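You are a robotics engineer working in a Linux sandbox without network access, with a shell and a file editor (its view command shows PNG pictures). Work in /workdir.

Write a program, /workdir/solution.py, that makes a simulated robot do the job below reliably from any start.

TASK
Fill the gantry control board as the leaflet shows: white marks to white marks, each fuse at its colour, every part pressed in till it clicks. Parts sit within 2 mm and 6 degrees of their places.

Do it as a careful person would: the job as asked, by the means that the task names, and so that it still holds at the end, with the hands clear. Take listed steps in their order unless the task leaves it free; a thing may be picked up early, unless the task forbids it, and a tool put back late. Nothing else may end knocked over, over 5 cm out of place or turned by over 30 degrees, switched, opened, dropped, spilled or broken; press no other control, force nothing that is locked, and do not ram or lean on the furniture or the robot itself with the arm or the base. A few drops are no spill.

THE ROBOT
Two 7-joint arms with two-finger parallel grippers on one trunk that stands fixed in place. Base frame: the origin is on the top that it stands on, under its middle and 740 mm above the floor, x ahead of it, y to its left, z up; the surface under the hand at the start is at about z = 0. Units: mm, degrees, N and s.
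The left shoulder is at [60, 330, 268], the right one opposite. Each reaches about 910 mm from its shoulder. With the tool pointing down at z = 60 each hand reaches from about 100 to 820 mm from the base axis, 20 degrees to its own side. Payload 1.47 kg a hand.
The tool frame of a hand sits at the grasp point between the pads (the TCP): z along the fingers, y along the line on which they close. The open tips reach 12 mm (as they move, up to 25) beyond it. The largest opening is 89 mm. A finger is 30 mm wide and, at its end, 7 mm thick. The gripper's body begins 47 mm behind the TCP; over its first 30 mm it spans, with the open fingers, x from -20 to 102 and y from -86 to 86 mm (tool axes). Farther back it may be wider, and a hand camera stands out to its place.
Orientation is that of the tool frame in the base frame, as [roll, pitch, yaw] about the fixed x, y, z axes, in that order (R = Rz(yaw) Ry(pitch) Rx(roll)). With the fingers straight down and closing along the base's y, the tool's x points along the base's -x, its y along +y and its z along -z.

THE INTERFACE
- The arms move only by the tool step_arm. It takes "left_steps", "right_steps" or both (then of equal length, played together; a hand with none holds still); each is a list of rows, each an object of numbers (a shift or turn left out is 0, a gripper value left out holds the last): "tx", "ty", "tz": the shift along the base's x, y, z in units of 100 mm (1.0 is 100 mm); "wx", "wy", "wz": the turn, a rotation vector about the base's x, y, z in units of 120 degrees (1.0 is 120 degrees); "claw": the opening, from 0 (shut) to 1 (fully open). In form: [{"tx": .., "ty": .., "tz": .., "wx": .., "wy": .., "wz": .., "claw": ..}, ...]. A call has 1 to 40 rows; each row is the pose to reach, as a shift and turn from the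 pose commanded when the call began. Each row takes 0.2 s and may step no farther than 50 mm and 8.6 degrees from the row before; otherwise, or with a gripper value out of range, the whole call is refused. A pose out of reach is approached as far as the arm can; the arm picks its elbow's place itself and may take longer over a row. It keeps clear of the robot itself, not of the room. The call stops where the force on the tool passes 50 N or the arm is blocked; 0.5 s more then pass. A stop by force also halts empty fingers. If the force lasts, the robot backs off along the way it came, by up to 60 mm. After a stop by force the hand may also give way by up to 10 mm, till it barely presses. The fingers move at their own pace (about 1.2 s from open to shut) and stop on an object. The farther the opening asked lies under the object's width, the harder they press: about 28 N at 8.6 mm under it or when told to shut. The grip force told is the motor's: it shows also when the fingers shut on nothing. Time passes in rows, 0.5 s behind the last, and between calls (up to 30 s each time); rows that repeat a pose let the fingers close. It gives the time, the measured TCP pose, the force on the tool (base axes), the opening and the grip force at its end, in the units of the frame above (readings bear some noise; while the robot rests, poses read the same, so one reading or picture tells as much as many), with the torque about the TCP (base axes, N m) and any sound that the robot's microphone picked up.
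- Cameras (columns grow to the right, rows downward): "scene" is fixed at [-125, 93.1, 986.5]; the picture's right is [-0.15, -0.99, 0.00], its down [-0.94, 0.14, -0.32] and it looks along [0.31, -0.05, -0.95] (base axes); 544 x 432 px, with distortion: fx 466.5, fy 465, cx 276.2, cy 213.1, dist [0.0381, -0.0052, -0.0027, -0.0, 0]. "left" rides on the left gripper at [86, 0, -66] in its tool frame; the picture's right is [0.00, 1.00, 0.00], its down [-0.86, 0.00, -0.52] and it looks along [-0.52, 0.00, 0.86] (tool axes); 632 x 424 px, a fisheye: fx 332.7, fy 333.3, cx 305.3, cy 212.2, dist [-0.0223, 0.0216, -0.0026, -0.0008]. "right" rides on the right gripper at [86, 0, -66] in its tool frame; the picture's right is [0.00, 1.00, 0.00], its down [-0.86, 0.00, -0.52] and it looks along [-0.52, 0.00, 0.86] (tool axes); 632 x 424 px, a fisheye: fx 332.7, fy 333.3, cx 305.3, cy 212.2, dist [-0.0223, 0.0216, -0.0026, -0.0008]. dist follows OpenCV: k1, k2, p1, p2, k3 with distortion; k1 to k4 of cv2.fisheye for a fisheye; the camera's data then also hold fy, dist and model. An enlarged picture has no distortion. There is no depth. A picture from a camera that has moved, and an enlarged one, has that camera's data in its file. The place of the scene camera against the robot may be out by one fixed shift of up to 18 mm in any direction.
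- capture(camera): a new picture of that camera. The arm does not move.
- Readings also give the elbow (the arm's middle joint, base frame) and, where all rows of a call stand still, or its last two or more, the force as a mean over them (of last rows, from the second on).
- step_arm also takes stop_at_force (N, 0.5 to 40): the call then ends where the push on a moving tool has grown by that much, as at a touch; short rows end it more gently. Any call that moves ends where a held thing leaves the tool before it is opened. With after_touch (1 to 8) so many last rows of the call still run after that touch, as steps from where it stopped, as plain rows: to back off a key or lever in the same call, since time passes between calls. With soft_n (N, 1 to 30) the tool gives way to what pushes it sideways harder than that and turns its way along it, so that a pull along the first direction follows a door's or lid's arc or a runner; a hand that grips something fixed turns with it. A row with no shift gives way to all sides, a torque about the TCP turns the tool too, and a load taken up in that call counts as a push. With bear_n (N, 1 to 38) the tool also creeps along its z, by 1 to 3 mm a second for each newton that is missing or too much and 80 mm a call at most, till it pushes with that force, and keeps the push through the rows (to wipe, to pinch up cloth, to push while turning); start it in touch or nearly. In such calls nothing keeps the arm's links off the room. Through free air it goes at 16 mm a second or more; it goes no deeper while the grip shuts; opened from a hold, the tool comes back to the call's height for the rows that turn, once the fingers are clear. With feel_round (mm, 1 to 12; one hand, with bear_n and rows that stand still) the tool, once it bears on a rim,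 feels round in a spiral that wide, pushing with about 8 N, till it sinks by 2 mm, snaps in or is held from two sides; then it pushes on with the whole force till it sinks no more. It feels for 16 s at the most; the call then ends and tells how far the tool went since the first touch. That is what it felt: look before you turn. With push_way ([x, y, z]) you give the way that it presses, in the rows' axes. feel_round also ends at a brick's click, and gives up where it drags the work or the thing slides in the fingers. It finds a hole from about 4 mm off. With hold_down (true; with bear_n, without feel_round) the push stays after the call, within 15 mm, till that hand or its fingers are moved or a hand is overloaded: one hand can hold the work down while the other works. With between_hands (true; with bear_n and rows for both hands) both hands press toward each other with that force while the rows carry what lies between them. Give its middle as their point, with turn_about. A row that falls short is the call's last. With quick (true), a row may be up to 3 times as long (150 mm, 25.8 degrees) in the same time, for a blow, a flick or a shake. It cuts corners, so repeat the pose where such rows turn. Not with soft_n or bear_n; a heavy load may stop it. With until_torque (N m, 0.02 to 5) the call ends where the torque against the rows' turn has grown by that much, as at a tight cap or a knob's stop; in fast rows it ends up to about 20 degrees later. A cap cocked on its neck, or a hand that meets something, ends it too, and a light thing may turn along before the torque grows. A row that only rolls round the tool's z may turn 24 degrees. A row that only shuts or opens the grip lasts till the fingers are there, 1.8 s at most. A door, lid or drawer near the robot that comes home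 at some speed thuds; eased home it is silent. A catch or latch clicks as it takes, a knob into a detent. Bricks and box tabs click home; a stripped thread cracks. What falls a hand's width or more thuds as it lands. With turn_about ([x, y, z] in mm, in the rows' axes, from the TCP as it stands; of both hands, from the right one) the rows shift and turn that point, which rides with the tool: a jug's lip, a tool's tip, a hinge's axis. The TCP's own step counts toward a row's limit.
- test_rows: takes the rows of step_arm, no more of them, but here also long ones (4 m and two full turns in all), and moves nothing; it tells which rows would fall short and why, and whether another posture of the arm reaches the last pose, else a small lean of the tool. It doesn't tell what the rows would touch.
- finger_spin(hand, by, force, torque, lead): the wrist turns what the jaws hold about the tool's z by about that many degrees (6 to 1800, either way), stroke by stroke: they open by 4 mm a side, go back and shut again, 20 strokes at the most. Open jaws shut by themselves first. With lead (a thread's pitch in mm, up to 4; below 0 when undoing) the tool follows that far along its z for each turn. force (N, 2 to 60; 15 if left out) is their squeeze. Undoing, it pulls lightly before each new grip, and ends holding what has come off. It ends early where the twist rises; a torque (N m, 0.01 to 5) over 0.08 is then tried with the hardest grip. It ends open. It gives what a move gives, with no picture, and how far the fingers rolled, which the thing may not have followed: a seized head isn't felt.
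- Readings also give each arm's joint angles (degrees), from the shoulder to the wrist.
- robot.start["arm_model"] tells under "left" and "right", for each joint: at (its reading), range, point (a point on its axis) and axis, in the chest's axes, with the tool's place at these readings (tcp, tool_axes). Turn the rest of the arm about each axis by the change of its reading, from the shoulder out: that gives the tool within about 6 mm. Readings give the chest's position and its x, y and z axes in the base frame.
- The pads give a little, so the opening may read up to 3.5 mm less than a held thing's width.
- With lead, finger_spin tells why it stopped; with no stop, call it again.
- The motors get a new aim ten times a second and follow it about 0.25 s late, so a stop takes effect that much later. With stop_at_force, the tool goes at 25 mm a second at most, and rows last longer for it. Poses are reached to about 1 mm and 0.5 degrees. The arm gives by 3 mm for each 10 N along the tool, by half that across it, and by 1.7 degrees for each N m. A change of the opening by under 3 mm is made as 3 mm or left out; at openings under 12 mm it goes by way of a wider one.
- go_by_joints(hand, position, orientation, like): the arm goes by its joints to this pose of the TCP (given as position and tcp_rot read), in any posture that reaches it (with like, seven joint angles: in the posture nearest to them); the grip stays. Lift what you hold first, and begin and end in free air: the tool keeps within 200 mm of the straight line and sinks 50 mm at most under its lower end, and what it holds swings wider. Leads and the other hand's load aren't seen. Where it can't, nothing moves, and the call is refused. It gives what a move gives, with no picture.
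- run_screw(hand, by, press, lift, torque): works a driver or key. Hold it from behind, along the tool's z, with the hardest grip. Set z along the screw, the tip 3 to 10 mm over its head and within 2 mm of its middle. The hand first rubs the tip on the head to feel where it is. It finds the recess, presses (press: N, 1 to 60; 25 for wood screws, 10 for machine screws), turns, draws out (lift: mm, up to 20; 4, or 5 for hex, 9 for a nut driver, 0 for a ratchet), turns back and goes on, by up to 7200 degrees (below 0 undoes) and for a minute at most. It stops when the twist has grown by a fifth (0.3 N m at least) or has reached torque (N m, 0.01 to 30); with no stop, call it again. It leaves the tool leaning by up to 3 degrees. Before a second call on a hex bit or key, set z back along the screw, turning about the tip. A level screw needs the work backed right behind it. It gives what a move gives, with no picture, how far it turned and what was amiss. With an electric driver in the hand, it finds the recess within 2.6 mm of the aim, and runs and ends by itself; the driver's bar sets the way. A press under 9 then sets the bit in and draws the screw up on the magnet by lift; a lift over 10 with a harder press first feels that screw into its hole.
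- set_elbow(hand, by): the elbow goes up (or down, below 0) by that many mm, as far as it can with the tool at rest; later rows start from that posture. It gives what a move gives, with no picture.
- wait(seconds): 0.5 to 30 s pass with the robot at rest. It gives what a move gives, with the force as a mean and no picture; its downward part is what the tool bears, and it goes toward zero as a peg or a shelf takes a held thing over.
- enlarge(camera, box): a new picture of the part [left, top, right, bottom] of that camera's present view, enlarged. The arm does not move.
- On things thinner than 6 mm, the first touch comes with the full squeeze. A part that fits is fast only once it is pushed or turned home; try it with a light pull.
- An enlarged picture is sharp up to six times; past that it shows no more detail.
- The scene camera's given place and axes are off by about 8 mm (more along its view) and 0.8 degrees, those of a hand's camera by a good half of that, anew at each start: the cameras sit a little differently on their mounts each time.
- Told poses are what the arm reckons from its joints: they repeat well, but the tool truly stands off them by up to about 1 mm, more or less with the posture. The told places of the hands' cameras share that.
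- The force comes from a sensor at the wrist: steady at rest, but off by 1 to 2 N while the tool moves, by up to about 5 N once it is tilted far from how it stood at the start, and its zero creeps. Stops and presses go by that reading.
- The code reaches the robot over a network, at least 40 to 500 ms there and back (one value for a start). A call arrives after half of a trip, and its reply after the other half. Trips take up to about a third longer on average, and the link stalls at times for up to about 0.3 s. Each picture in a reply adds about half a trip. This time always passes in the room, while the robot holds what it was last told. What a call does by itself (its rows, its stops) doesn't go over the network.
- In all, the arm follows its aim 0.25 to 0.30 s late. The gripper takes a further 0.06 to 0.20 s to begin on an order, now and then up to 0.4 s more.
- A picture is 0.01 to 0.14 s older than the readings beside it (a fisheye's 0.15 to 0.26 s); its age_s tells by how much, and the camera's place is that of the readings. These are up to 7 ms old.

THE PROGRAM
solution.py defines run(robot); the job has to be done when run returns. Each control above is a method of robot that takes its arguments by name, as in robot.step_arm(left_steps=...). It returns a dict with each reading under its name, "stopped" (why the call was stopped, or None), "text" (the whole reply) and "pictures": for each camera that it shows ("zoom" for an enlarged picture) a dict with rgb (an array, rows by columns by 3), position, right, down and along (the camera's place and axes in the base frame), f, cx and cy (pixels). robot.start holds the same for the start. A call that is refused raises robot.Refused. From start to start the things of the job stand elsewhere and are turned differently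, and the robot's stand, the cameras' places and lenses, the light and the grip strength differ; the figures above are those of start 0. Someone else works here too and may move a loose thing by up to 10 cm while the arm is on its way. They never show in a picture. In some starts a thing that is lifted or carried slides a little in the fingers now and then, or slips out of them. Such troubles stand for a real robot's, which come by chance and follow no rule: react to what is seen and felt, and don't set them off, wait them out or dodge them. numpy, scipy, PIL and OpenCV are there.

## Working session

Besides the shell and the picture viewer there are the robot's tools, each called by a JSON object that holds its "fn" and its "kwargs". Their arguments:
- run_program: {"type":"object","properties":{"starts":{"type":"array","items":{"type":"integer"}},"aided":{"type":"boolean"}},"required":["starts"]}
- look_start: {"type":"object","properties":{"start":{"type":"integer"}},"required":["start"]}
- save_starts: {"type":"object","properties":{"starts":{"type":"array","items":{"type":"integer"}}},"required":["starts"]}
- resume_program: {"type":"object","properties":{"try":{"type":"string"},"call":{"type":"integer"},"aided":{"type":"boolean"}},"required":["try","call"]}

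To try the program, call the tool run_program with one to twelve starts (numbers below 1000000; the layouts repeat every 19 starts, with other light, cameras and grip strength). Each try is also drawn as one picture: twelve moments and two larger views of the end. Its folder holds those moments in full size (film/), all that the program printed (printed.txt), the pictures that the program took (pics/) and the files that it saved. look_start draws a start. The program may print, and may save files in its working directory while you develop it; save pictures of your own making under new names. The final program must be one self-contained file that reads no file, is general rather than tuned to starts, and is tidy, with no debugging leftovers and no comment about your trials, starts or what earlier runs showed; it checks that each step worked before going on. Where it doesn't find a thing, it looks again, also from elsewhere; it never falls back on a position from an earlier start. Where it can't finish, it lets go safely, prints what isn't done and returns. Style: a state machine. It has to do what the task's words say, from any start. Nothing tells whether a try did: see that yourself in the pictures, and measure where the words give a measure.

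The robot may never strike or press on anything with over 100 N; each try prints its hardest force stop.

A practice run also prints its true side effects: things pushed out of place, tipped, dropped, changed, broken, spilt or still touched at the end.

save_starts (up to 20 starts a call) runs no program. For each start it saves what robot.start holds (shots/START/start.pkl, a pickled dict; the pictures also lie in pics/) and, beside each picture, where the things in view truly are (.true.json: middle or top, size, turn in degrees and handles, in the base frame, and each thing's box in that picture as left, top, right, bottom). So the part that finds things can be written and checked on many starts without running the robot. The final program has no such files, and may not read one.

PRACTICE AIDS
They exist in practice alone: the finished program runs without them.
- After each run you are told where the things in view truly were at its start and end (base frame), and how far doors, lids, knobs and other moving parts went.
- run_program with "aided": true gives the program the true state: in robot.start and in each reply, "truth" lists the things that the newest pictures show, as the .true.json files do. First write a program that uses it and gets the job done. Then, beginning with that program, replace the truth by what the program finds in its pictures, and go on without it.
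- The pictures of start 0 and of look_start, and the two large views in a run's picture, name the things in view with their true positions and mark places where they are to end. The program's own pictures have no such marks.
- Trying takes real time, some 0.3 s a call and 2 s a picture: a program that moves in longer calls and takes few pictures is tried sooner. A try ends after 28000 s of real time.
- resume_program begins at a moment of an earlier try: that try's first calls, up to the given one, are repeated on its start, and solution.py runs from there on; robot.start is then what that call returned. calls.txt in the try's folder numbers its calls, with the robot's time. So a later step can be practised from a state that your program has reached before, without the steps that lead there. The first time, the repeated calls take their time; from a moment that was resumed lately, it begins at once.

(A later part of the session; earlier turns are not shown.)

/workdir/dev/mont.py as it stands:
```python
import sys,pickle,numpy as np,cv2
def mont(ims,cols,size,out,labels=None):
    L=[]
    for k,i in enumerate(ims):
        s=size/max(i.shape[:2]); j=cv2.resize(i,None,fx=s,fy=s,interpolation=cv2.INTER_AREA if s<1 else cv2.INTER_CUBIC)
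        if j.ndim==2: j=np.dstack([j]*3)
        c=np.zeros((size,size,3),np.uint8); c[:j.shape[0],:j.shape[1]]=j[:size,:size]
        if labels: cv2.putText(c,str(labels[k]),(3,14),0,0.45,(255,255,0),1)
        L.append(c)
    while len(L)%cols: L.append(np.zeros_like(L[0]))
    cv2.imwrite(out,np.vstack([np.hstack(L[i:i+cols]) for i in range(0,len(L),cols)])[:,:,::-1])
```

```bash
cd /workdir; cat src/b_shape.py src/c_kit.py
```

```text
# ------------------------------------------------------------------ shapes

SHARP, SMOOTH, PAINT, BRIGHT, DARK = range(5)


def about(width, middle=0.0):
    return middle - width / 2, middle + width / 2


def block(x, y, z):
    """A box as one row: its middle, its half sizes and its nine axis figures."""
    spans = np.array([x, y, z], float)
    return np.r_[spans.mean(1), np.ptp(spans, axis=1) / 2, np.eye(3).ravel()]


def posed(pose, boxes):
    boxes = np.atleast_2d(boxes)
    return np.c_[apply(pose, boxes[:, :3]), boxes[:, 3:6], (pose[:3, :3] @ boxes[:, 6:].reshape(-1, 3, 3)).reshape(-1, 9)]


def box_gaps(first, second):
    """The distance, at least, between each pair of boxes; below 0 where they overlap."""
    a, b = first[:, 6:].reshape(-1, 1, 3, 3), second[:, 6:].reshape(1, -1, 3, 3)
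    half_a, half_b = first[:, None, 3:6], second[None, :, 3:6]
    rotation = a.transpose(0, 1, 3, 2) @ b
    size = np.abs(rotation)
    offset = ((second[None, :, :3] - first[:, None, :3])[..., None, :] @ a)[..., 0, :]
    along_a = np.abs(offset) - half_a - (size * half_b[..., None, :]).sum(-1)
    along_b = np.abs((offset[..., None] * rotation).sum(-2)) - half_b - (size * half_a[..., None]).sum(-2)
    p, q = [1, 2, 0], [2, 0, 1]
    across = (np.abs(offset[..., q, None] * rotation[..., p, :] - offset[..., p, None] * rotation[..., q, :])
              - half_a[..., p, None] * size[..., q, :] - half_a[..., q, None] * size[..., p, :]
              - half_b[..., None, p] * size[..., q] - half_b[..., None, q] * size[..., p])
    length = np.sqrt(np.maximum(1 - rotation ** 2, 1e-9))
    across = np.where(length > 0.05, across / length, -np.inf).max((-1, -2))
    apart = [np.where(g.max(-1) > 0, np.linalg.norm(np.maximum(g, 0), axis=-1), g.max(-1)) for g in (along_a, along_b)]
    return np.maximum(np.maximum(*apart), across)


def point_gaps(points, boxes):
    """The distance of each point from each box."""
    local = ((points[:, None] - boxes[None, :, :3])[..., None, :] @ boxes[:, 6:].reshape(-1, 3, 3))[..., 0, :]
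    return np.linalg.norm(np.maximum(np.abs(local) - boxes[:, 3:6], 0), axis=-1)


class Shape:
    """Convex solids with flat marks on them, and sample points along their edges."""

    def __init__(self):
        self.lines, self.faces, self.solids, self.corners = [], [], [], []

    def prism(self, colour, outline, bottom, top, radius=0.0, smooth=False, foot=True):
        """An upright solid on a counter-clockwise outline. Its edges are rounded
        by radius; the upright ones of a smooth solid show only in its silhouette."""
        outline = np.asarray(outline, float)
        low = np.c_[outline, np.full(len(outline), bottom)]
        high = np.c_[outline, np.full(len(outline), top)]
        walls = unit(np.cross(np.roll(low, -1, 0) - low, Z))
        faces = [(high, Z, colour), (low, -Z, colour)]
        for i, wall in enumerate(walls):
            j = (i + 1) % len(walls)
            self.lines.append((high[i], high[j], wall, Z, radius, SHARP))
            self.lines.append((low[i], high[i], wall, walls[i - 1], 0.0 if smooth else radius,
                               SMOOTH if smooth else SHARP))
            if foot:
                self.lines.append((low[i], low[j], wall, -Z, radius, SHARP))
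            faces.append((np.array([low[i], low[j], high[j], high[i]]), wall, colour))
        self.faces.append(faces)
        self.solids.append((np.vstack([walls, Z, -Z]), np.r_[(walls * low).sum(1), top, -bottom] - 0.45 * radius))
        self.corners.append(np.vstack([low, high]))
        return self

    def box(self, colour, x, y, z, **options):
        return self.prism(colour, [(x[0], y[0]), (x[1], y[0]), (x[1], y[1]), (x[0], y[1])], *z, **options)

    def cylinder(self, colour, size, z, at=(0, 0), sides=24, **options):
        outline = [size / 2 * level(a)[:2] + at for a in np.arange(sides) * 360 / sides]
        return self.prism(colour, outline, *z, smooth=True, **options)

    def patch(self, colour, corners, normal, outlined=(0, 1, 2, 3)):
        """A flat mark on a face of the solid that was added last."""
        corners = np.asarray(corners, float)
        kind = {'white': BRIGHT, 'black': DARK}.get(colour, PAINT)
        for i in outlined:
            a, b = corners[i], corners[(i + 1) % len(corners)]
            out = unit(np.cross(b - a, normal))
            self.lines.append((a, b, normal, out * np.sign(out @ (a - corners.mean(0))), 0.0, kind))
        self.faces[-1].append((corners, normal, colour))
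        return self

    def mark(self, colour, x, y, z, facing=1):
        """A rectangular mark; one of x, y and z is a number, the others are spans."""
        spans = [x, y, z]
        flat = next(i for i in range(3) if np.isscalar(spans[i]))
        a, b = (i for i in range(3) if i != flat)
        corners = np.full((4, 3), float(spans[flat]))
        corners[:, a] = np.array(spans[a])[[0, 1, 1, 0]]
        corners[:, b] = np.array(spans[b])[[0, 0, 1, 1]]
        return self.patch(colour, corners, facing * np.eye(3)[flat])

    def finish(self, spacing=1.0):
        """Lay out the sample points and the tables that the other methods use."""
        a, b, first, second, radius, kind = (np.array(column) for column in zip(*self.lines))
        count = np.maximum(1, (np.linalg.norm(b - a, axis=1) / spacing - 0.7).astype(int))
        self.line = np.repeat(np.arange(len(a)), count)
        self.share = np.concatenate([(np.arange(n) + 1.0) / (n + 1) for n in count])
        self.points = a[self.line] + (b - a)[self.line] * self.share[:, None]
        self.tangent = unit(b - a)[self.line]
        self.first, self.second = first[self.line], second[self.line]
        self.radius, self.kind = radius[self.line], kind[self.line]
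        self.normals = np.vstack([normals for normals, _ in self.solids])
        self.offsets = np.concatenate([offsets for _, offsets in self.solids])
        self.starts = np.cumsum([0] + [len(offsets) for _, offsets in self.solids[:-1]])
        self.boxes = np.array([block(*zip(c.min(0), c.max(0))) for c in self.corners])
        self.hull = np.vstack(self.corners)
        self.low, self.high = self.hull.min(0), self.hull.max(0)
        self.middle, self.span = (self.low + self.high) / 2, norm(self.high - self.low) / 2
        faces = [(solid, *face) for solid, faces in enumerate(self.faces) for face in faces]
        self.face_solid = np.array([face[0] for face in faces])
        self.face_corners = np.vstack([face[1] for face in faces])
        self.face_starts = np.cumsum([0] + [len(face[1]) for face in faces])
        self.face_normals = np.array([face[2] for face in faces])
        self.face_colours = [face[3] for face in faces]
        return self

    def hides(self, points, eye):
        """Which of these points the solids hide from an eye (all in the shape's frame)."""
        rays = eye - points
        distance = np.linalg.norm(rays, axis=1, keepdims=True)
        depth = (self.offsets - 0.05 - points @ self.normals.T).astype(np.float32)
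        slope = (rays / distance @ self.normals.T).astype(np.float32)
        slope[np.abs(slope) < 1e-6] = 1e-6
        reach = depth / slope
        enter = np.maximum.reduceat(np.where(slope < 0, reach, 0), self.starts, axis=1)
        leave = np.minimum.reduceat(np.where(slope > 0, reach, np.inf), self.starts, axis=1)
        return (np.maximum(enter, 0) + 0.1 < np.minimum(leave, distance)).any(1)

    def edges_from(self, eye):
        """The edge samples that show from an eye: their numbers, places and weights."""
        rays = unit(eye - self.points)
        first, second = (self.first * rays).sum(1), (self.second * rays).sum(1)
        outline = (first > 0) != (second > 0)
        crease = (first > 0.1) & (second > 0.1) & (self.kind == SHARP)
        index = np.flatnonzero(np.where(self.kind >= PAINT, first > 0.2, outline | crease))
        corner = (self.first + self.second)[index]
        side = unit(np.cross(self.tangent[index], rays[index]))
        side *= np.sign((side * corner).sum(1))[:, None]
        side[crease[index]] = unit(corner[crease[index]])
        points = self.points[index] + self.radius[index, None] * (side - corner)
        weight = np.where(crease[index], np.where(self.radius[index] > 0, 0.15, 0.5), 1.0)
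        free = ~self.hides(points, eye)
        return index[free], points[free], weight[free]

    def paint(self, canvas, project, eye, value):
        """Draw the faces that turn toward an eye (in the shape's frame), each in value(colour)."""
        pixels = np.round(16 * np.clip(project(self.face_corners), -3000, 3000)).astype(np.int32)
        front = ((eye - self.face_corners[self.face_starts[:-1]]) * self.face_normals).sum(1) > 0
        order = -np.abs(eye[2] - self.boxes[self.face_solid, 2])
        for i in np.argsort(order, kind='stable'):
            if front[i]:
                corners = pixels[self.face_starts[i]:self.face_starts[i + 1]]
                cv2.fillConvexPoly(canvas, corners, value(self.face_colours[i]), cv2.LINE_8, 4)
        return canvas


# ----------------------------------------------------------------- the kit
# A part's frame has its origin where it bears on its socket and, once it is
# seated, the board's axes. The board's frame lies on the table under its middle.

@dataclass(frozen=True)
class Hold:
    """Two opposite faces to grip: the axis across them, how far apart they are,
    their middle and their half sizes. A spare hold only serves to move the part."""
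    axis: int
    width: float
    middle: tuple
    half: tuple
    spare: bool = False


@dataclass(eq=False)
class Kind:
    name: str
    shape: Shape
    colours: tuple
    holds: list
    rests: list
    grip_depth: float
    turns: tuple = (0,)
    round: bool = False


def processor_kind():
    shape = Shape().box('blue', about(50), about(22.1), (2.5, 4)).mark('white', (-24.35, -20.85), about(11.8), 4)
    shape.box('metal', about(26, -1), about(12), (4, 12.9), radius=0.5)
    shape.box('metal', (18.4, 24.7), about(7.7), (4, 7.6), radius=0.8)
    for y in (-7.65, 7.65):
        shape.box('pins', about(39), about(0.7, y), (-6, 0))
    holds = [Hold(1, 12, (-1, 0, 8.5), (13, 0, 4.4)), Hold(0, 26, (-1, 0, 10.5), (0, 6, 2.4), True),
             Hold(1, 22.1, (0, 0, 2), (25, 0, 2), True)]
    return Kind('processor', shape.finish(), ('blue', 'metal', 'white'), holds, [Z], 7.5)


def driver_kind():
    shape = Shape().box('purple', about(23), about(20.2), (2.45, 4)).mark('white', (-10.7, -7.4), about(11.7), 4)
    shape.box('blue', about(13.8, 1.5), about(12.25), (4, 16.8))
    for y in (-7.6, 7.6):
        shape.box('pins', about(18.9), about(0.7, y), (-6, 0))
    holds = [Hold(1, 12.25, (1.5, 0, 10.4), (6.9, 0, 6.4)), Hold(0, 13.8, (1.5, 0, 10.4), (0, 6.1, 6.4)),
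             Hold(1, 20.2, (0, 0, 2), (11.5, 0, 2), True), Hold(0, 23, (0, 0, 2), (0, 10, 2), True)]
    return Kind('driver', shape.finish(0.8), ('purple', 'blue', 'white'), holds, [Z], 11.0)


def terminal_kind():
    shape = Shape().box('green', about(13), about(22), (0, 15.9), radius=0.7)
    shape.mark('white', (-5.87, -3.73), about(19.2), 15.9).mark('white', -6.5, about(19.2), (10.6, 15), -1)
    for y in (np.arange(4) - 1.5) * 5.08:
        shape.mark('black', (3.04, 5.6), about(3.75, y), 15.9).mark('black', 6.5, about(3.75, y), (4, 11.05))
    shape.prism('green', [(-3.3, -9), (1, -9), (3.5, -6.5), (3.5, 6.5), (1, 9), (-3.3, 9)], -8, 0)
    holds = [Hold(1, 22, (0, 0, 8), (6.5, 0, 8)), Hold(0, 13, (0, 0, 8), (0, 11, 8))]
    return Kind('terminal block', shape.finish(0.8), ('green', 'black', 'white'), holds, [Z, X, -X], 11.0)


def capacitor_kind():
    shape = Shape().cylinder('brown', 18, (0, 31.3), sides=36, radius=0.3)
    stripe = [9.05 * level(a) for a in np.linspace(-90 - STRIPE, -90 + STRIPE, 5)]
    for i, (a, b) in enumerate(zip(stripe, stripe[1:])):
        shape.patch('white', [a + 0.3 * Z, b + 0.3 * Z, b + 31 * Z, a + 31 * Z], unit(a + b),
                    outlined={0: (3,), 3: (1,)}.get(i, ()))
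    shape.patch('metal', [7.5 * level(a) + 31.3 * Z for a in range(0, 360, 30)], Z, outlined=())
    shape.cylinder('metal', 2.4, (-7.3, 0), (0, 3.95), sides=8).cylinder('metal', 1.4, (-7.3, 0), (0, -3.95), sides=8)
    holds = [Hold(1, 18, (0, 0, 15.6), (3, 0, 15.6))]
    rests = [level(a) for a in range(0, 360, 30)] + [Z]
    return Kind('capacitor', shape.finish(0.8), ('brown', 'metal', 'white'), holds, rests, 12.0, round=True)


def fuse_kind(colour):
    shape = Shape().box(colour, about(19), about(5.4), (0, 12.9), radius=0.5)
    for x in (-4.75, 4.75):
        shape.box('metal', about(5.4, x), about(0.7), (-6.95, 0))
    holds = [Hold(0, 19, (0, 0, 6.5), (0, 2.7, 6.4)), Hold(1, 5.4, (0, 0, 6.5), (9.5, 0, 6.4), True),
             Hold(2, 19.85, (0, 0, 3), (7.5, 2.7, 0), True)]
    return Kind(colour + ' fuse', shape.finish(0.6), (colour, 'metal'), holds, [Y, Z], 8.0, turns=(0, 180))


def relay_kind():
    shape = Shape().box('black', about(27), about(27), (0, 25), radius=1.2).mark('white', (-11.9, -8.1), about(20.2), 25)
    for y in (-8.45, 8.45):
        shape.box('pins', about(6.3), about(0.8, y), (-10, 0))
    shape.box('pins', about(0.8, 8.45), about(6.3), (-10, 0)).box('pins', about(6.3, -8.5), about(0.8), (-10, 0))
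    holds = [Hold(1, 27, (0, 0, 12.5), (13.5, 0, 12.5)), Hold(0, 27, (0, 0, 12.5), (0, 13.5, 12.5))]
    return Kind('relay', shape.finish(), ('black', 'white'), holds, [Z], 15.0)


STRIPE = 22.0
PROCESSOR, DRIVER, TERMINAL, CAPACITOR, RELAY = (
    make() for make in (processor_kind, driver_kind, terminal_kind, capacitor_kind, relay_kind))
YELLOW_FUSE, BLUE_FUSE, RED_FUSE = (fuse_kind(colour) for colour in ('yellow', 'blue', 'red'))
KINDS = [PROCESSOR, DRIVER, TERMINAL, CAPACITOR, YELLOW_FUSE, BLUE_FUSE, RED_FUSE, RELAY]
BOARD_TOP = 10.4


@dataclass(eq=False)
class Socket:
    name: str
    kind: Kind
    place: tuple
    size: tuple
    colour: str
    mark: tuple

    @property
    def seat(self):
        return shift(*self.place, BOARD_TOP + self.size[2])


# In the order of the leaflet's steps. A mark is its colour, offset and size.
SOCKETS = [
    Socket('PROCESSOR', PROCESSOR, (22, -98), (46, 21, 8), 'black', ('white', (-27.6, 0), (3.55, 21.2))),
    *(Socket('DRIVER ' + name, DRIVER, (6, y), (25, 21, 8), 'black', ('white', (-17, 0), (3.55, 21.2)))
      for name, y in zip('XYZ', (85, 37, -11))),
    *(Socket('MOTOR ' + name, TERMINAL, (56, y), (13, 24, 10), 'green', ('white', (-11, 0), (3.55, 21.2)))
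      for name, y in zip('XYZ', (85, 37, -11))),
    Socket('2200 uF', CAPACITOR, (32, -54), (20.8, 20.8, 9), 'white', ('white', (0, -15), (14.4, 3.2))),
    *(Socket(name, kind, (-50, y), (22, 9, 8.6), 'black', (kind.colours[0], (-16.2, 0), (4.5, 14.2)))
      for name, kind, y in (('20 A', YELLOW_FUSE, -74), ('15 A', BLUE_FUSE, -44), ('10 A', RED_FUSE, -14))),
    *(Socket('RELAY ' + name, RELAY, (-48, y), (30, 30, 12), 'white', ('white', (-19.6, 0), (3.55, 21.2)))
      for name, y in zip('AB', (88, 36))),
]


def board_shape(spacing):
    shape = Shape().box('green', about(160), about(240), (BOARD_TOP - 1.6, BOARD_TOP + 0.25), foot=False)
    for socket in SOCKETS:
        colour, offset, size = socket.mark
        shape.mark(colour, *(about(s, p + o) for s, p, o in zip(size, socket.place, offset)), BOARD_TOP + 0.25)
    for socket in SOCKETS:
        (x, y), height = socket.place, (BOARD_TOP, BOARD_TOP + socket.size[2])
        if socket.kind.round:
            shape.cylinder(socket.colour, socket.size[0], height, (x, y), foot=False)
        else:
            shape.box(socket.colour, about(socket.size[0], x), about(socket.size[1], y), height, foot=False)
    return shape.finish(spacing)


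BOARD, COARSE_BOARD = board_shape(1.2), board_shape(3.0)
BOARD_BOXES = np.vstack([BOARD.boxes[1:], block(about(160), about(240), (0, BOARD_TOP + 1.5)),
                         block(about(166), about(251), (0, 3.5)),
                         *(block(about(7, x), about(7, y), (0, 7)) for x in (-44, 44) for y in (-122.5, 122.5)),
                         *(block(about(6, x), about(6, y), (0, BOARD_TOP + 3)) for x in (-75, 75) for y in (-115, 115))])
HOLDER = Shape().box('pink', about(96), about(132), (0, 16), radius=0.6).finish(3.0)

# The leaflet's frame lies under the middle of its lower edge; the card leans back along x.
CARD_LEAN, CARD_SIZE = 35.0, (323.0, 420.0)
CARD_IN_LEAFLET = turn(Y, CARD_LEAN - 90)
CARD = Shape().box('white', (0, CARD_SIZE[0]), about(CARD_SIZE[1]), (-2, 0)).finish(6.0)
LEAFLET_BOXES = np.vstack([posed(CARD_IN_LEAFLET, block((0, CARD_SIZE[0]), about(CARD_SIZE[1]), (-110, 3))),
                           block((60, 200), about(CARD_SIZE[1]), (0, 80))])
```

```bash
cd /workdir; cat src/d_vision.py src/e_body.py; cat dev/lib.py
```

```text
# ------------------------------------------------------------------ vision

class View:
    """An undistorted picture with its camera's pose in the base frame."""

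    def __init__(self, picture, camera, blockers=()):
        self.rgb = picture['rgb']
        self.f, self.centre = picture['f'], np.array([picture['cx'], picture['cy']])
        self.camera = camera
        self.blockers = list(blockers)
        self.size = np.array(self.rgb.shape[1::-1])
        self.smooth = cv2.GaussianBlur(self.rgb.astype(np.float32), (0, 0), 0.8)

    @property
    def eye(self):
        return self.camera[:3, 3]

    def project(self, points):
        local = apply(inverse(self.camera), points)
        return self.f * local[..., :2] / np.maximum(local[..., 2:], 1e-3) + self.centre

    def rays(self, pixels):
        flat = (np.asarray(pixels, float) - self.centre) / self.f
        return np.concatenate([flat, np.ones_like(flat[..., :1])], -1) @ self.camera[:3, :3].T

    def at_height(self, pixels, z):
        rays = self.rays(pixels)
        return self.eye + rays * (z - self.eye[2]) / np.minimum(rays[..., 2:], -1e-3)

    def scale(self, point):
        """Pixels for each mm at this point."""
        return self.f / max(apply(inverse(self.camera), point)[2], 1.0)

    def shows(self, points, margin=3):
        """Which points lie in the picture with nothing known in front of them."""
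        pixels = self.project(points)
        seen = ((pixels > margin) & (pixels < self.size - 1 - margin)).all(1)
        for shape, pose in self.blockers:
            if seen.any():
                back = inverse(pose)
                seen[seen] = ~shape.hides(apply(back, points[seen]), apply(back, self.eye))
        return seen

    def sample(self, image, pixels):
        return cv2.remap(image, pixels.astype(np.float32), None, cv2.INTER_LINEAR,
                         borderMode=cv2.BORDER_REPLICATE)


def told_camera(picture):
    rotation = np.column_stack([picture['right'], picture['down'], picture['along']])
    return frame(squared_up(rotation), picture['position'])


class Edges:
    """A shape's edge samples in one view, each with the picture's edges that cross its normal."""

    def __init__(self, view, shape, pose, reach):
        index, points, weight = shape.edges_from(apply(inverse(pose), view.eye))
        seen = view.shows(apply(pose, points))
        self.view, self.index, self.points, self.weight = view, index[seen], points[seen], weight[seen]
        self.scale = view.scale(apply(pose, self.points.mean(0) if seen.any() else shape.middle))
        if not seen.any():
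            return
        world = apply(pose, self.points)
        self.pixels = view.project(world)
        along = unit(view.project(world + 0.1 * shape.tangent[self.index] @ pose[:3, :3].T) - self.pixels)
        self.normal = along[:, ::-1] * (1, -1)
        outward = view.project(world + 0.1 * shape.second[self.index] @ pose[:3, :3].T) - self.pixels
        self.normal *= np.where((self.normal * outward).sum(1) < 0, -1, 1)[:, None]
        half = int(np.ceil(reach * self.scale)) + 3
        steps = np.arange(-half, half + 1)
        line = self.pixels[:, None] + steps[:, None] * self.normal[:, None]
        profile = sum(view.sample(view.smooth, line + aside * along[:, None]) for aside in (-1.5, 0, 1.5)) / 3
        slope = (profile[:, 2:] - profile[:, :-2]) / 2
        strength = np.linalg.norm(slope, axis=2)
        kind, rising = shape.kind[self.index, None], slope.sum(2) > 0
        wrong_way = ((kind == BRIGHT) & rising) | ((kind == DARK) & ~rising)
        before, here, after = strength[:, :-2], strength[:, 1:-1], strength[:, 2:]
        peak = (here > before) & (here >= after) & (here > 2.0) & ~wrong_way[:, 1:-1]
        self.offsets = steps[2:-2] + 0.5 * (before - after) / np.minimum(before - 2 * here + after, -1e-6)
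        relative = here / np.maximum((here * peak).max(1, keepdims=True), 1e-6)
        self.quality = peak * np.minimum(here / 6.0, 1.0) * np.minimum(0.25 + 1.5 * relative, 1.0)

    def match(self, pose, width):
        """For each sample at this pose: how far off its best edge lies (mm), and that match's worth."""
        now = ((self.view.project(apply(pose, self.points)) - self.pixels) * self.normal).sum(1)
        error = (self.offsets - now[:, None]) / self.scale
        worth = self.quality / (1 + (error / max(width, 0.6 / self.scale)) ** 2) ** 2
        best = (np.arange(len(error)), worth.argmax(1))
        return error[best], worth[best]

    def slopes(self, pose):
        """How each sample moves along its normal (mm) with a twist of the shape in its own frame."""
        to_camera = inverse(self.view.camera) @ pose
        local = apply(to_camera, self.points)
        pull = np.c_[self.normal, -(self.normal * local[:, :2]).sum(1) / local[:, 2]]
        pull = (pull * self.view.f / local[:, 2:] / self.scale) @ to_camera[:3, :3]
        return np.c_[pull, np.radians(np.cross(self.points, pull))]


@dataclass
class Fit:
    pose: np.ndarray
    support: float
    information: np.ndarray
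    count: int


def fit_edges(views, shape, pose, stiffness, reaches=(2.5, 1.2, 0.5), anchor=None):
    """Move a shape till its edges lie on those of the pictures. The stiffness
    (6 x 6, in the shape's frame) ties it to the anchor, by default its first pose."""
    anchor = pose if anchor is None else anchor
    information, support, count = np.zeros((6, 6)), 0.0, 0
    for reach in reaches:
        found = [edges for edges in (Edges(view, shape, pose, reach) for view in views) if len(edges.index)]
        count = sum(len(edges.index) for edges in found)
        if count < 12:
            return Fit(pose, 0.0, information, count)
        for width in reach * np.array([0.8, 0.55, 0.4, 0.3]):
            information, push = np.zeros((6, 6)), np.zeros(6)
            for edges in found:
                error, worth = edges.match(pose, width)
                slopes = edges.slopes(pose)
                weighted = slopes.T * (worth * edges.weight / (0.1 + 0.6 * width) ** 2)
                information += weighted @ slopes
                push += weighted @ error
            astray = untwist(inverse(anchor) @ pose)
            pose = pose @ twist(np.linalg.solve(information + stiffness, push - stiffness @ astray))
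        support = (sum(edges.match(pose, 0.45)[1] @ edges.weight for edges in found)
                   / sum(edges.weight.sum() for edges in found))
    return Fit(pose, support, information, count)


def spring(shifts, turns, pose=None):
    """The stiffness that allows these shifts (mm) and turns (degrees), given along
    the axes of a frame in which the shape has this pose."""
    stiffness = np.diag(1.0 / np.r_[np.broadcast_to(shifts, 3), np.broadcast_to(turns, 3)] ** 2)
    both = np.kron(np.eye(2), np.eye(3) if pose is None else pose[:3, :3])
    return both.T @ stiffness @ both


# ------------------------------------------------------- the robot's body

HANDS = ('left', 'right')
OTHER = {'left': 'right', 'right': 'left'}
SIDE = {'left': 1.0, 'right': -1.0}
FULL_OPENING = 89.0
PAD_HALF_WIDTH, FINGER_THICKNESS = 15.0, 7.0
CAMERA_IN_TOOL = frame(np.column_stack([Y, unit((-0.855, 0, -0.519)), unit((-0.519, 0, 0.855))]), (86, 0, -66))
MAST = np.array([block((-110, 52), about(92), (0, 45)), block((-110, 56), about(56), (0, 100)),
                 block((-200, 20), about(56), (0, 1100))])
TABLE = block((-300, 900), about(2000), (-100, 0))[None]


def tip_reach(opening):
    """How far the fingertips stand beyond the TCP."""
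    return 25.1 - 50 + np.sqrt(50 ** 2 - ((opening - 22) / 2) ** 2)


def finger_boxes(narrow, wide):
    """The room that the fingers take between two openings, in the tool's frame."""
    tip, inner, outer = tip_reach(np.clip(22, narrow, wide)), narrow / 2, wide / 2
    spans = [(about(2 * PAD_HALF_WIDTH), FINGER_THICKNESS, (tip - 41, tip)), (about(17), 12.5, (tip - 36, tip - 4.5))]
    return np.array([block(x, (side * inner, side * (outer + thickness)), z)
                     for x, thickness, z in spans for side in (1, -1)])


def palm_boxes(opening):
    """The gripper above its fingers, with the camera and the wrist, in the tool's frame."""
    return np.array([block(about(28), about(opening + 36), (-48, tip_reach(opening) - 34)),
                     block(about(18), about(104 + 0.8 * opening), (-88, -24)),
                     block((-26, 33), about(104), (-100, -44)), block((-37, 37), about(104), (-150, -100)),
                     block((-58, -26), about(42), (-120, -75)), block((72, 110), about(46), (-100, -55)),
                     block((30, 85), about(14), (-128, -85))])


def finger_shape(opening):
    """What the fingers hide from a camera."""
    shape = Shape()
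    for box in np.vstack([finger_boxes(opening, opening), palm_boxes(opening)[1:3]]):
        shape.box('black', *zip(box[:3] - box[3:6] - 0.4, box[:3] + box[3:6] + 0.4))
    return shape.finish(1000.0)


class Arm:
    """The kinematics of one arm, and balls that stand for its links."""

    # Each ball: the joints before it, its place when all joints read 0 (from the
    # arm's foot, y toward the robot's middle) and its radius.
    BALLS = ([(0, (0, 0, z), 50) for z in (20, 55, 90, 125, 160, 195)]
             + [(1, (0, y, z), 54) for y, z in ((0, 230), (-5, 270), (35, 268))]
             + [(2, (0, 72, z), 48) for z in (262, 305, 350, 395)] + [(2, (0, 15, 430), 52)]
             + [(3, (10, 0, 495), 52), (3, (52, 0, 561), 58), (4, (45, 55, 561), 50), (4, (45, -55, 561), 50)]
             + [(4, (-25, 0, z), 48) for z in (640, 690, 740)]
             + [(5, (-25, 0, 790), 48), (5, (-25, 0, 845), 58), (5, (-25, 35, 900), 48), (5, (-25, -35, 900), 48)]
             + [(6, (-101, 0, z), 46) for z in (880, 920, 960, 1000)])
    FIRST_OUTER_BALL = 21

    def __init__(self, hand, start):
        model, chest = start['arm_model'][hand], np.array(start['chest position'])
        self.limits = np.array(model['range'], float)
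        self.points, self.axes = np.array(model['point']) + chest, unit(model['axis'])
        links = self.links(-np.array(model['at']))
        self.tool = links[7] @ frame(squared_up(np.array(model['tool_axes']).T), np.array(model['tcp']) + chest)
        self.points = np.array([apply(link, point) for link, point in zip(links, self.points)])
        self.axes = np.array([link[:3, :3] @ axis for link, axis in zip(links, self.axes)])
        self.foot, self.side = self.points[0] * (1, 1, 0), SIDE[hand]
        self.ball_links = np.array([ball[0] for ball in self.BALLS])
        self.ball_places = np.array([ball[1] for ball in self.BALLS]) * (1, -self.side, 1) + self.foot
        self.radii = np.array([ball[2] for ball in self.BALLS], float)

    def links(self, joints):
        links = [np.eye(4)]
        for point, axis, angle in zip(self.points, self.axes, np.radians(joints)):
            rotation = cv2.Rodrigues(axis * angle)[0]
            links.append(links[-1] @ frame(rotation, point - rotation @ point))
        return np.array(links)

    def pose(self, joints):
        return self.links(joints)[7] @ self.tool

    def balls(self, joints):
        links = self.links(joints)[self.ball_links]
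        return (links[:, :3, :3] @ self.ball_places[..., None])[..., 0] + links[:, :3, 3]

    def solve(self, pose, near=None):
        """Joint angles for a tool pose, well inside their limits, or None. Without
        angles to stay near, the elbow is up and the wrist as straight as it can be."""
        if near is not None:
            return self.settle(pose, np.array(near, float), False)
        wrist = pose[:3, 3] - 220 * pose[:3, 2] - self.foot
        far = norm(wrist[:2])
        joints = np.array([-self.side * heading(wrist), (far - 330) / 8, 0, np.clip(215 - far / 4.5, 60, 170), 0, 50, 0])
        flange = self.links(joints)[4][:3, :3].T @ pose[:3, 2]
        options = []
        for roll, bend in itertools.product(range(-120, 121, 30), range(-20, 141, 20)):
            trial = np.r_[0, 0, 0, 0, roll, bend]
            direction = turn(self.axes[4], roll)[:3, :3] @ turn(self.axes[5], bend)[:3, :3] @ self.tool[:3, 2]
            options.append((direction @ flange - abs(roll) / 3000, trial[4], trial[5]))
        joints[4:6] = max(options)[1:]
        rest = self.pose(joints)[:3, :3].T @ pose[:3, 0]
        joints[6] = heading(rest) * np.sign(self.axes[6] @ self.tool[:3, 2])
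        return self.settle(pose, joints, True)

    def settle(self, pose, joints, straighten):
        ease = np.array([1, 1, 0.5, 1, 0.8, 1, 1])
        for count in range(40):
            links = self.links(joints)
            now = links[7] @ self.tool
            error = np.r_[(pose - now)[:3, 3] / 300, cv2.Rodrigues(pose[:3, :3] @ now[:3, :3].T)[0].ravel()]
            shaping = straighten and count < 8
            if norm(error) < 1e-3 and not shaping:
                inside = (joints > self.limits[:, 0] + (6, 4, 6, 8, 6, 4, 8)) & (joints < self.limits[:, 1] - (6, 4, 6, 3, 6, 4, 8))
                return joints if inside.all() else None
            spin = (links[:7, :3, :3] @ self.axes[..., None])[..., 0]
            pivots = (links[:7, :3, :3] @ self.points[..., None])[..., 0] + links[:7, :3, 3]
            slopes = np.c_[np.cross(spin, now[:3, 3] - pivots) / 300, spin].T * ease
            wish = -np.radians(joints) * (0, 0, 0.8, 0, 0.05, 0, 0) * shaping
            step = wish + slopes.T @ np.linalg.solve(slopes @ slopes.T + 1e-4 * np.eye(6), error - slopes @ wish)
            joints = joints + np.degrees(ease * step * min(1.0, 0.5 / max(np.abs(step).max(), 1e-9)))
            if straighten:
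                joints[[0, 2, 4, 6]] = wrap(joints[[0, 2, 4, 6]])
        return None
import glob,sys,pickle,os
sys.path.insert(0,'/workdir/dev')
for _f in sorted(glob.glob('/workdir/src/*.py')): exec(compile(open(_f).read(),_f,'exec'))
from mont import mont
np.set_printoptions(suppress=True,precision=2,linewidth=170)
def draw(view,shape,pose,im=None,col=(255,255,0),gam=.7):
    if im is None: im=(255*(view.rgb/255.)**gam).astype('u1')
    i,p,w=shape.edges_from(apply(inverse(pose),view.eye)); P=apply(pose,p); s=view.shows(P)
    for u in view.project(P[s]): cv2.circle(im,tuple(np.round(u*16).astype(int).tolist()),int(16*1.3),col,-1,cv2.LINE_AA,4)
    return im
```

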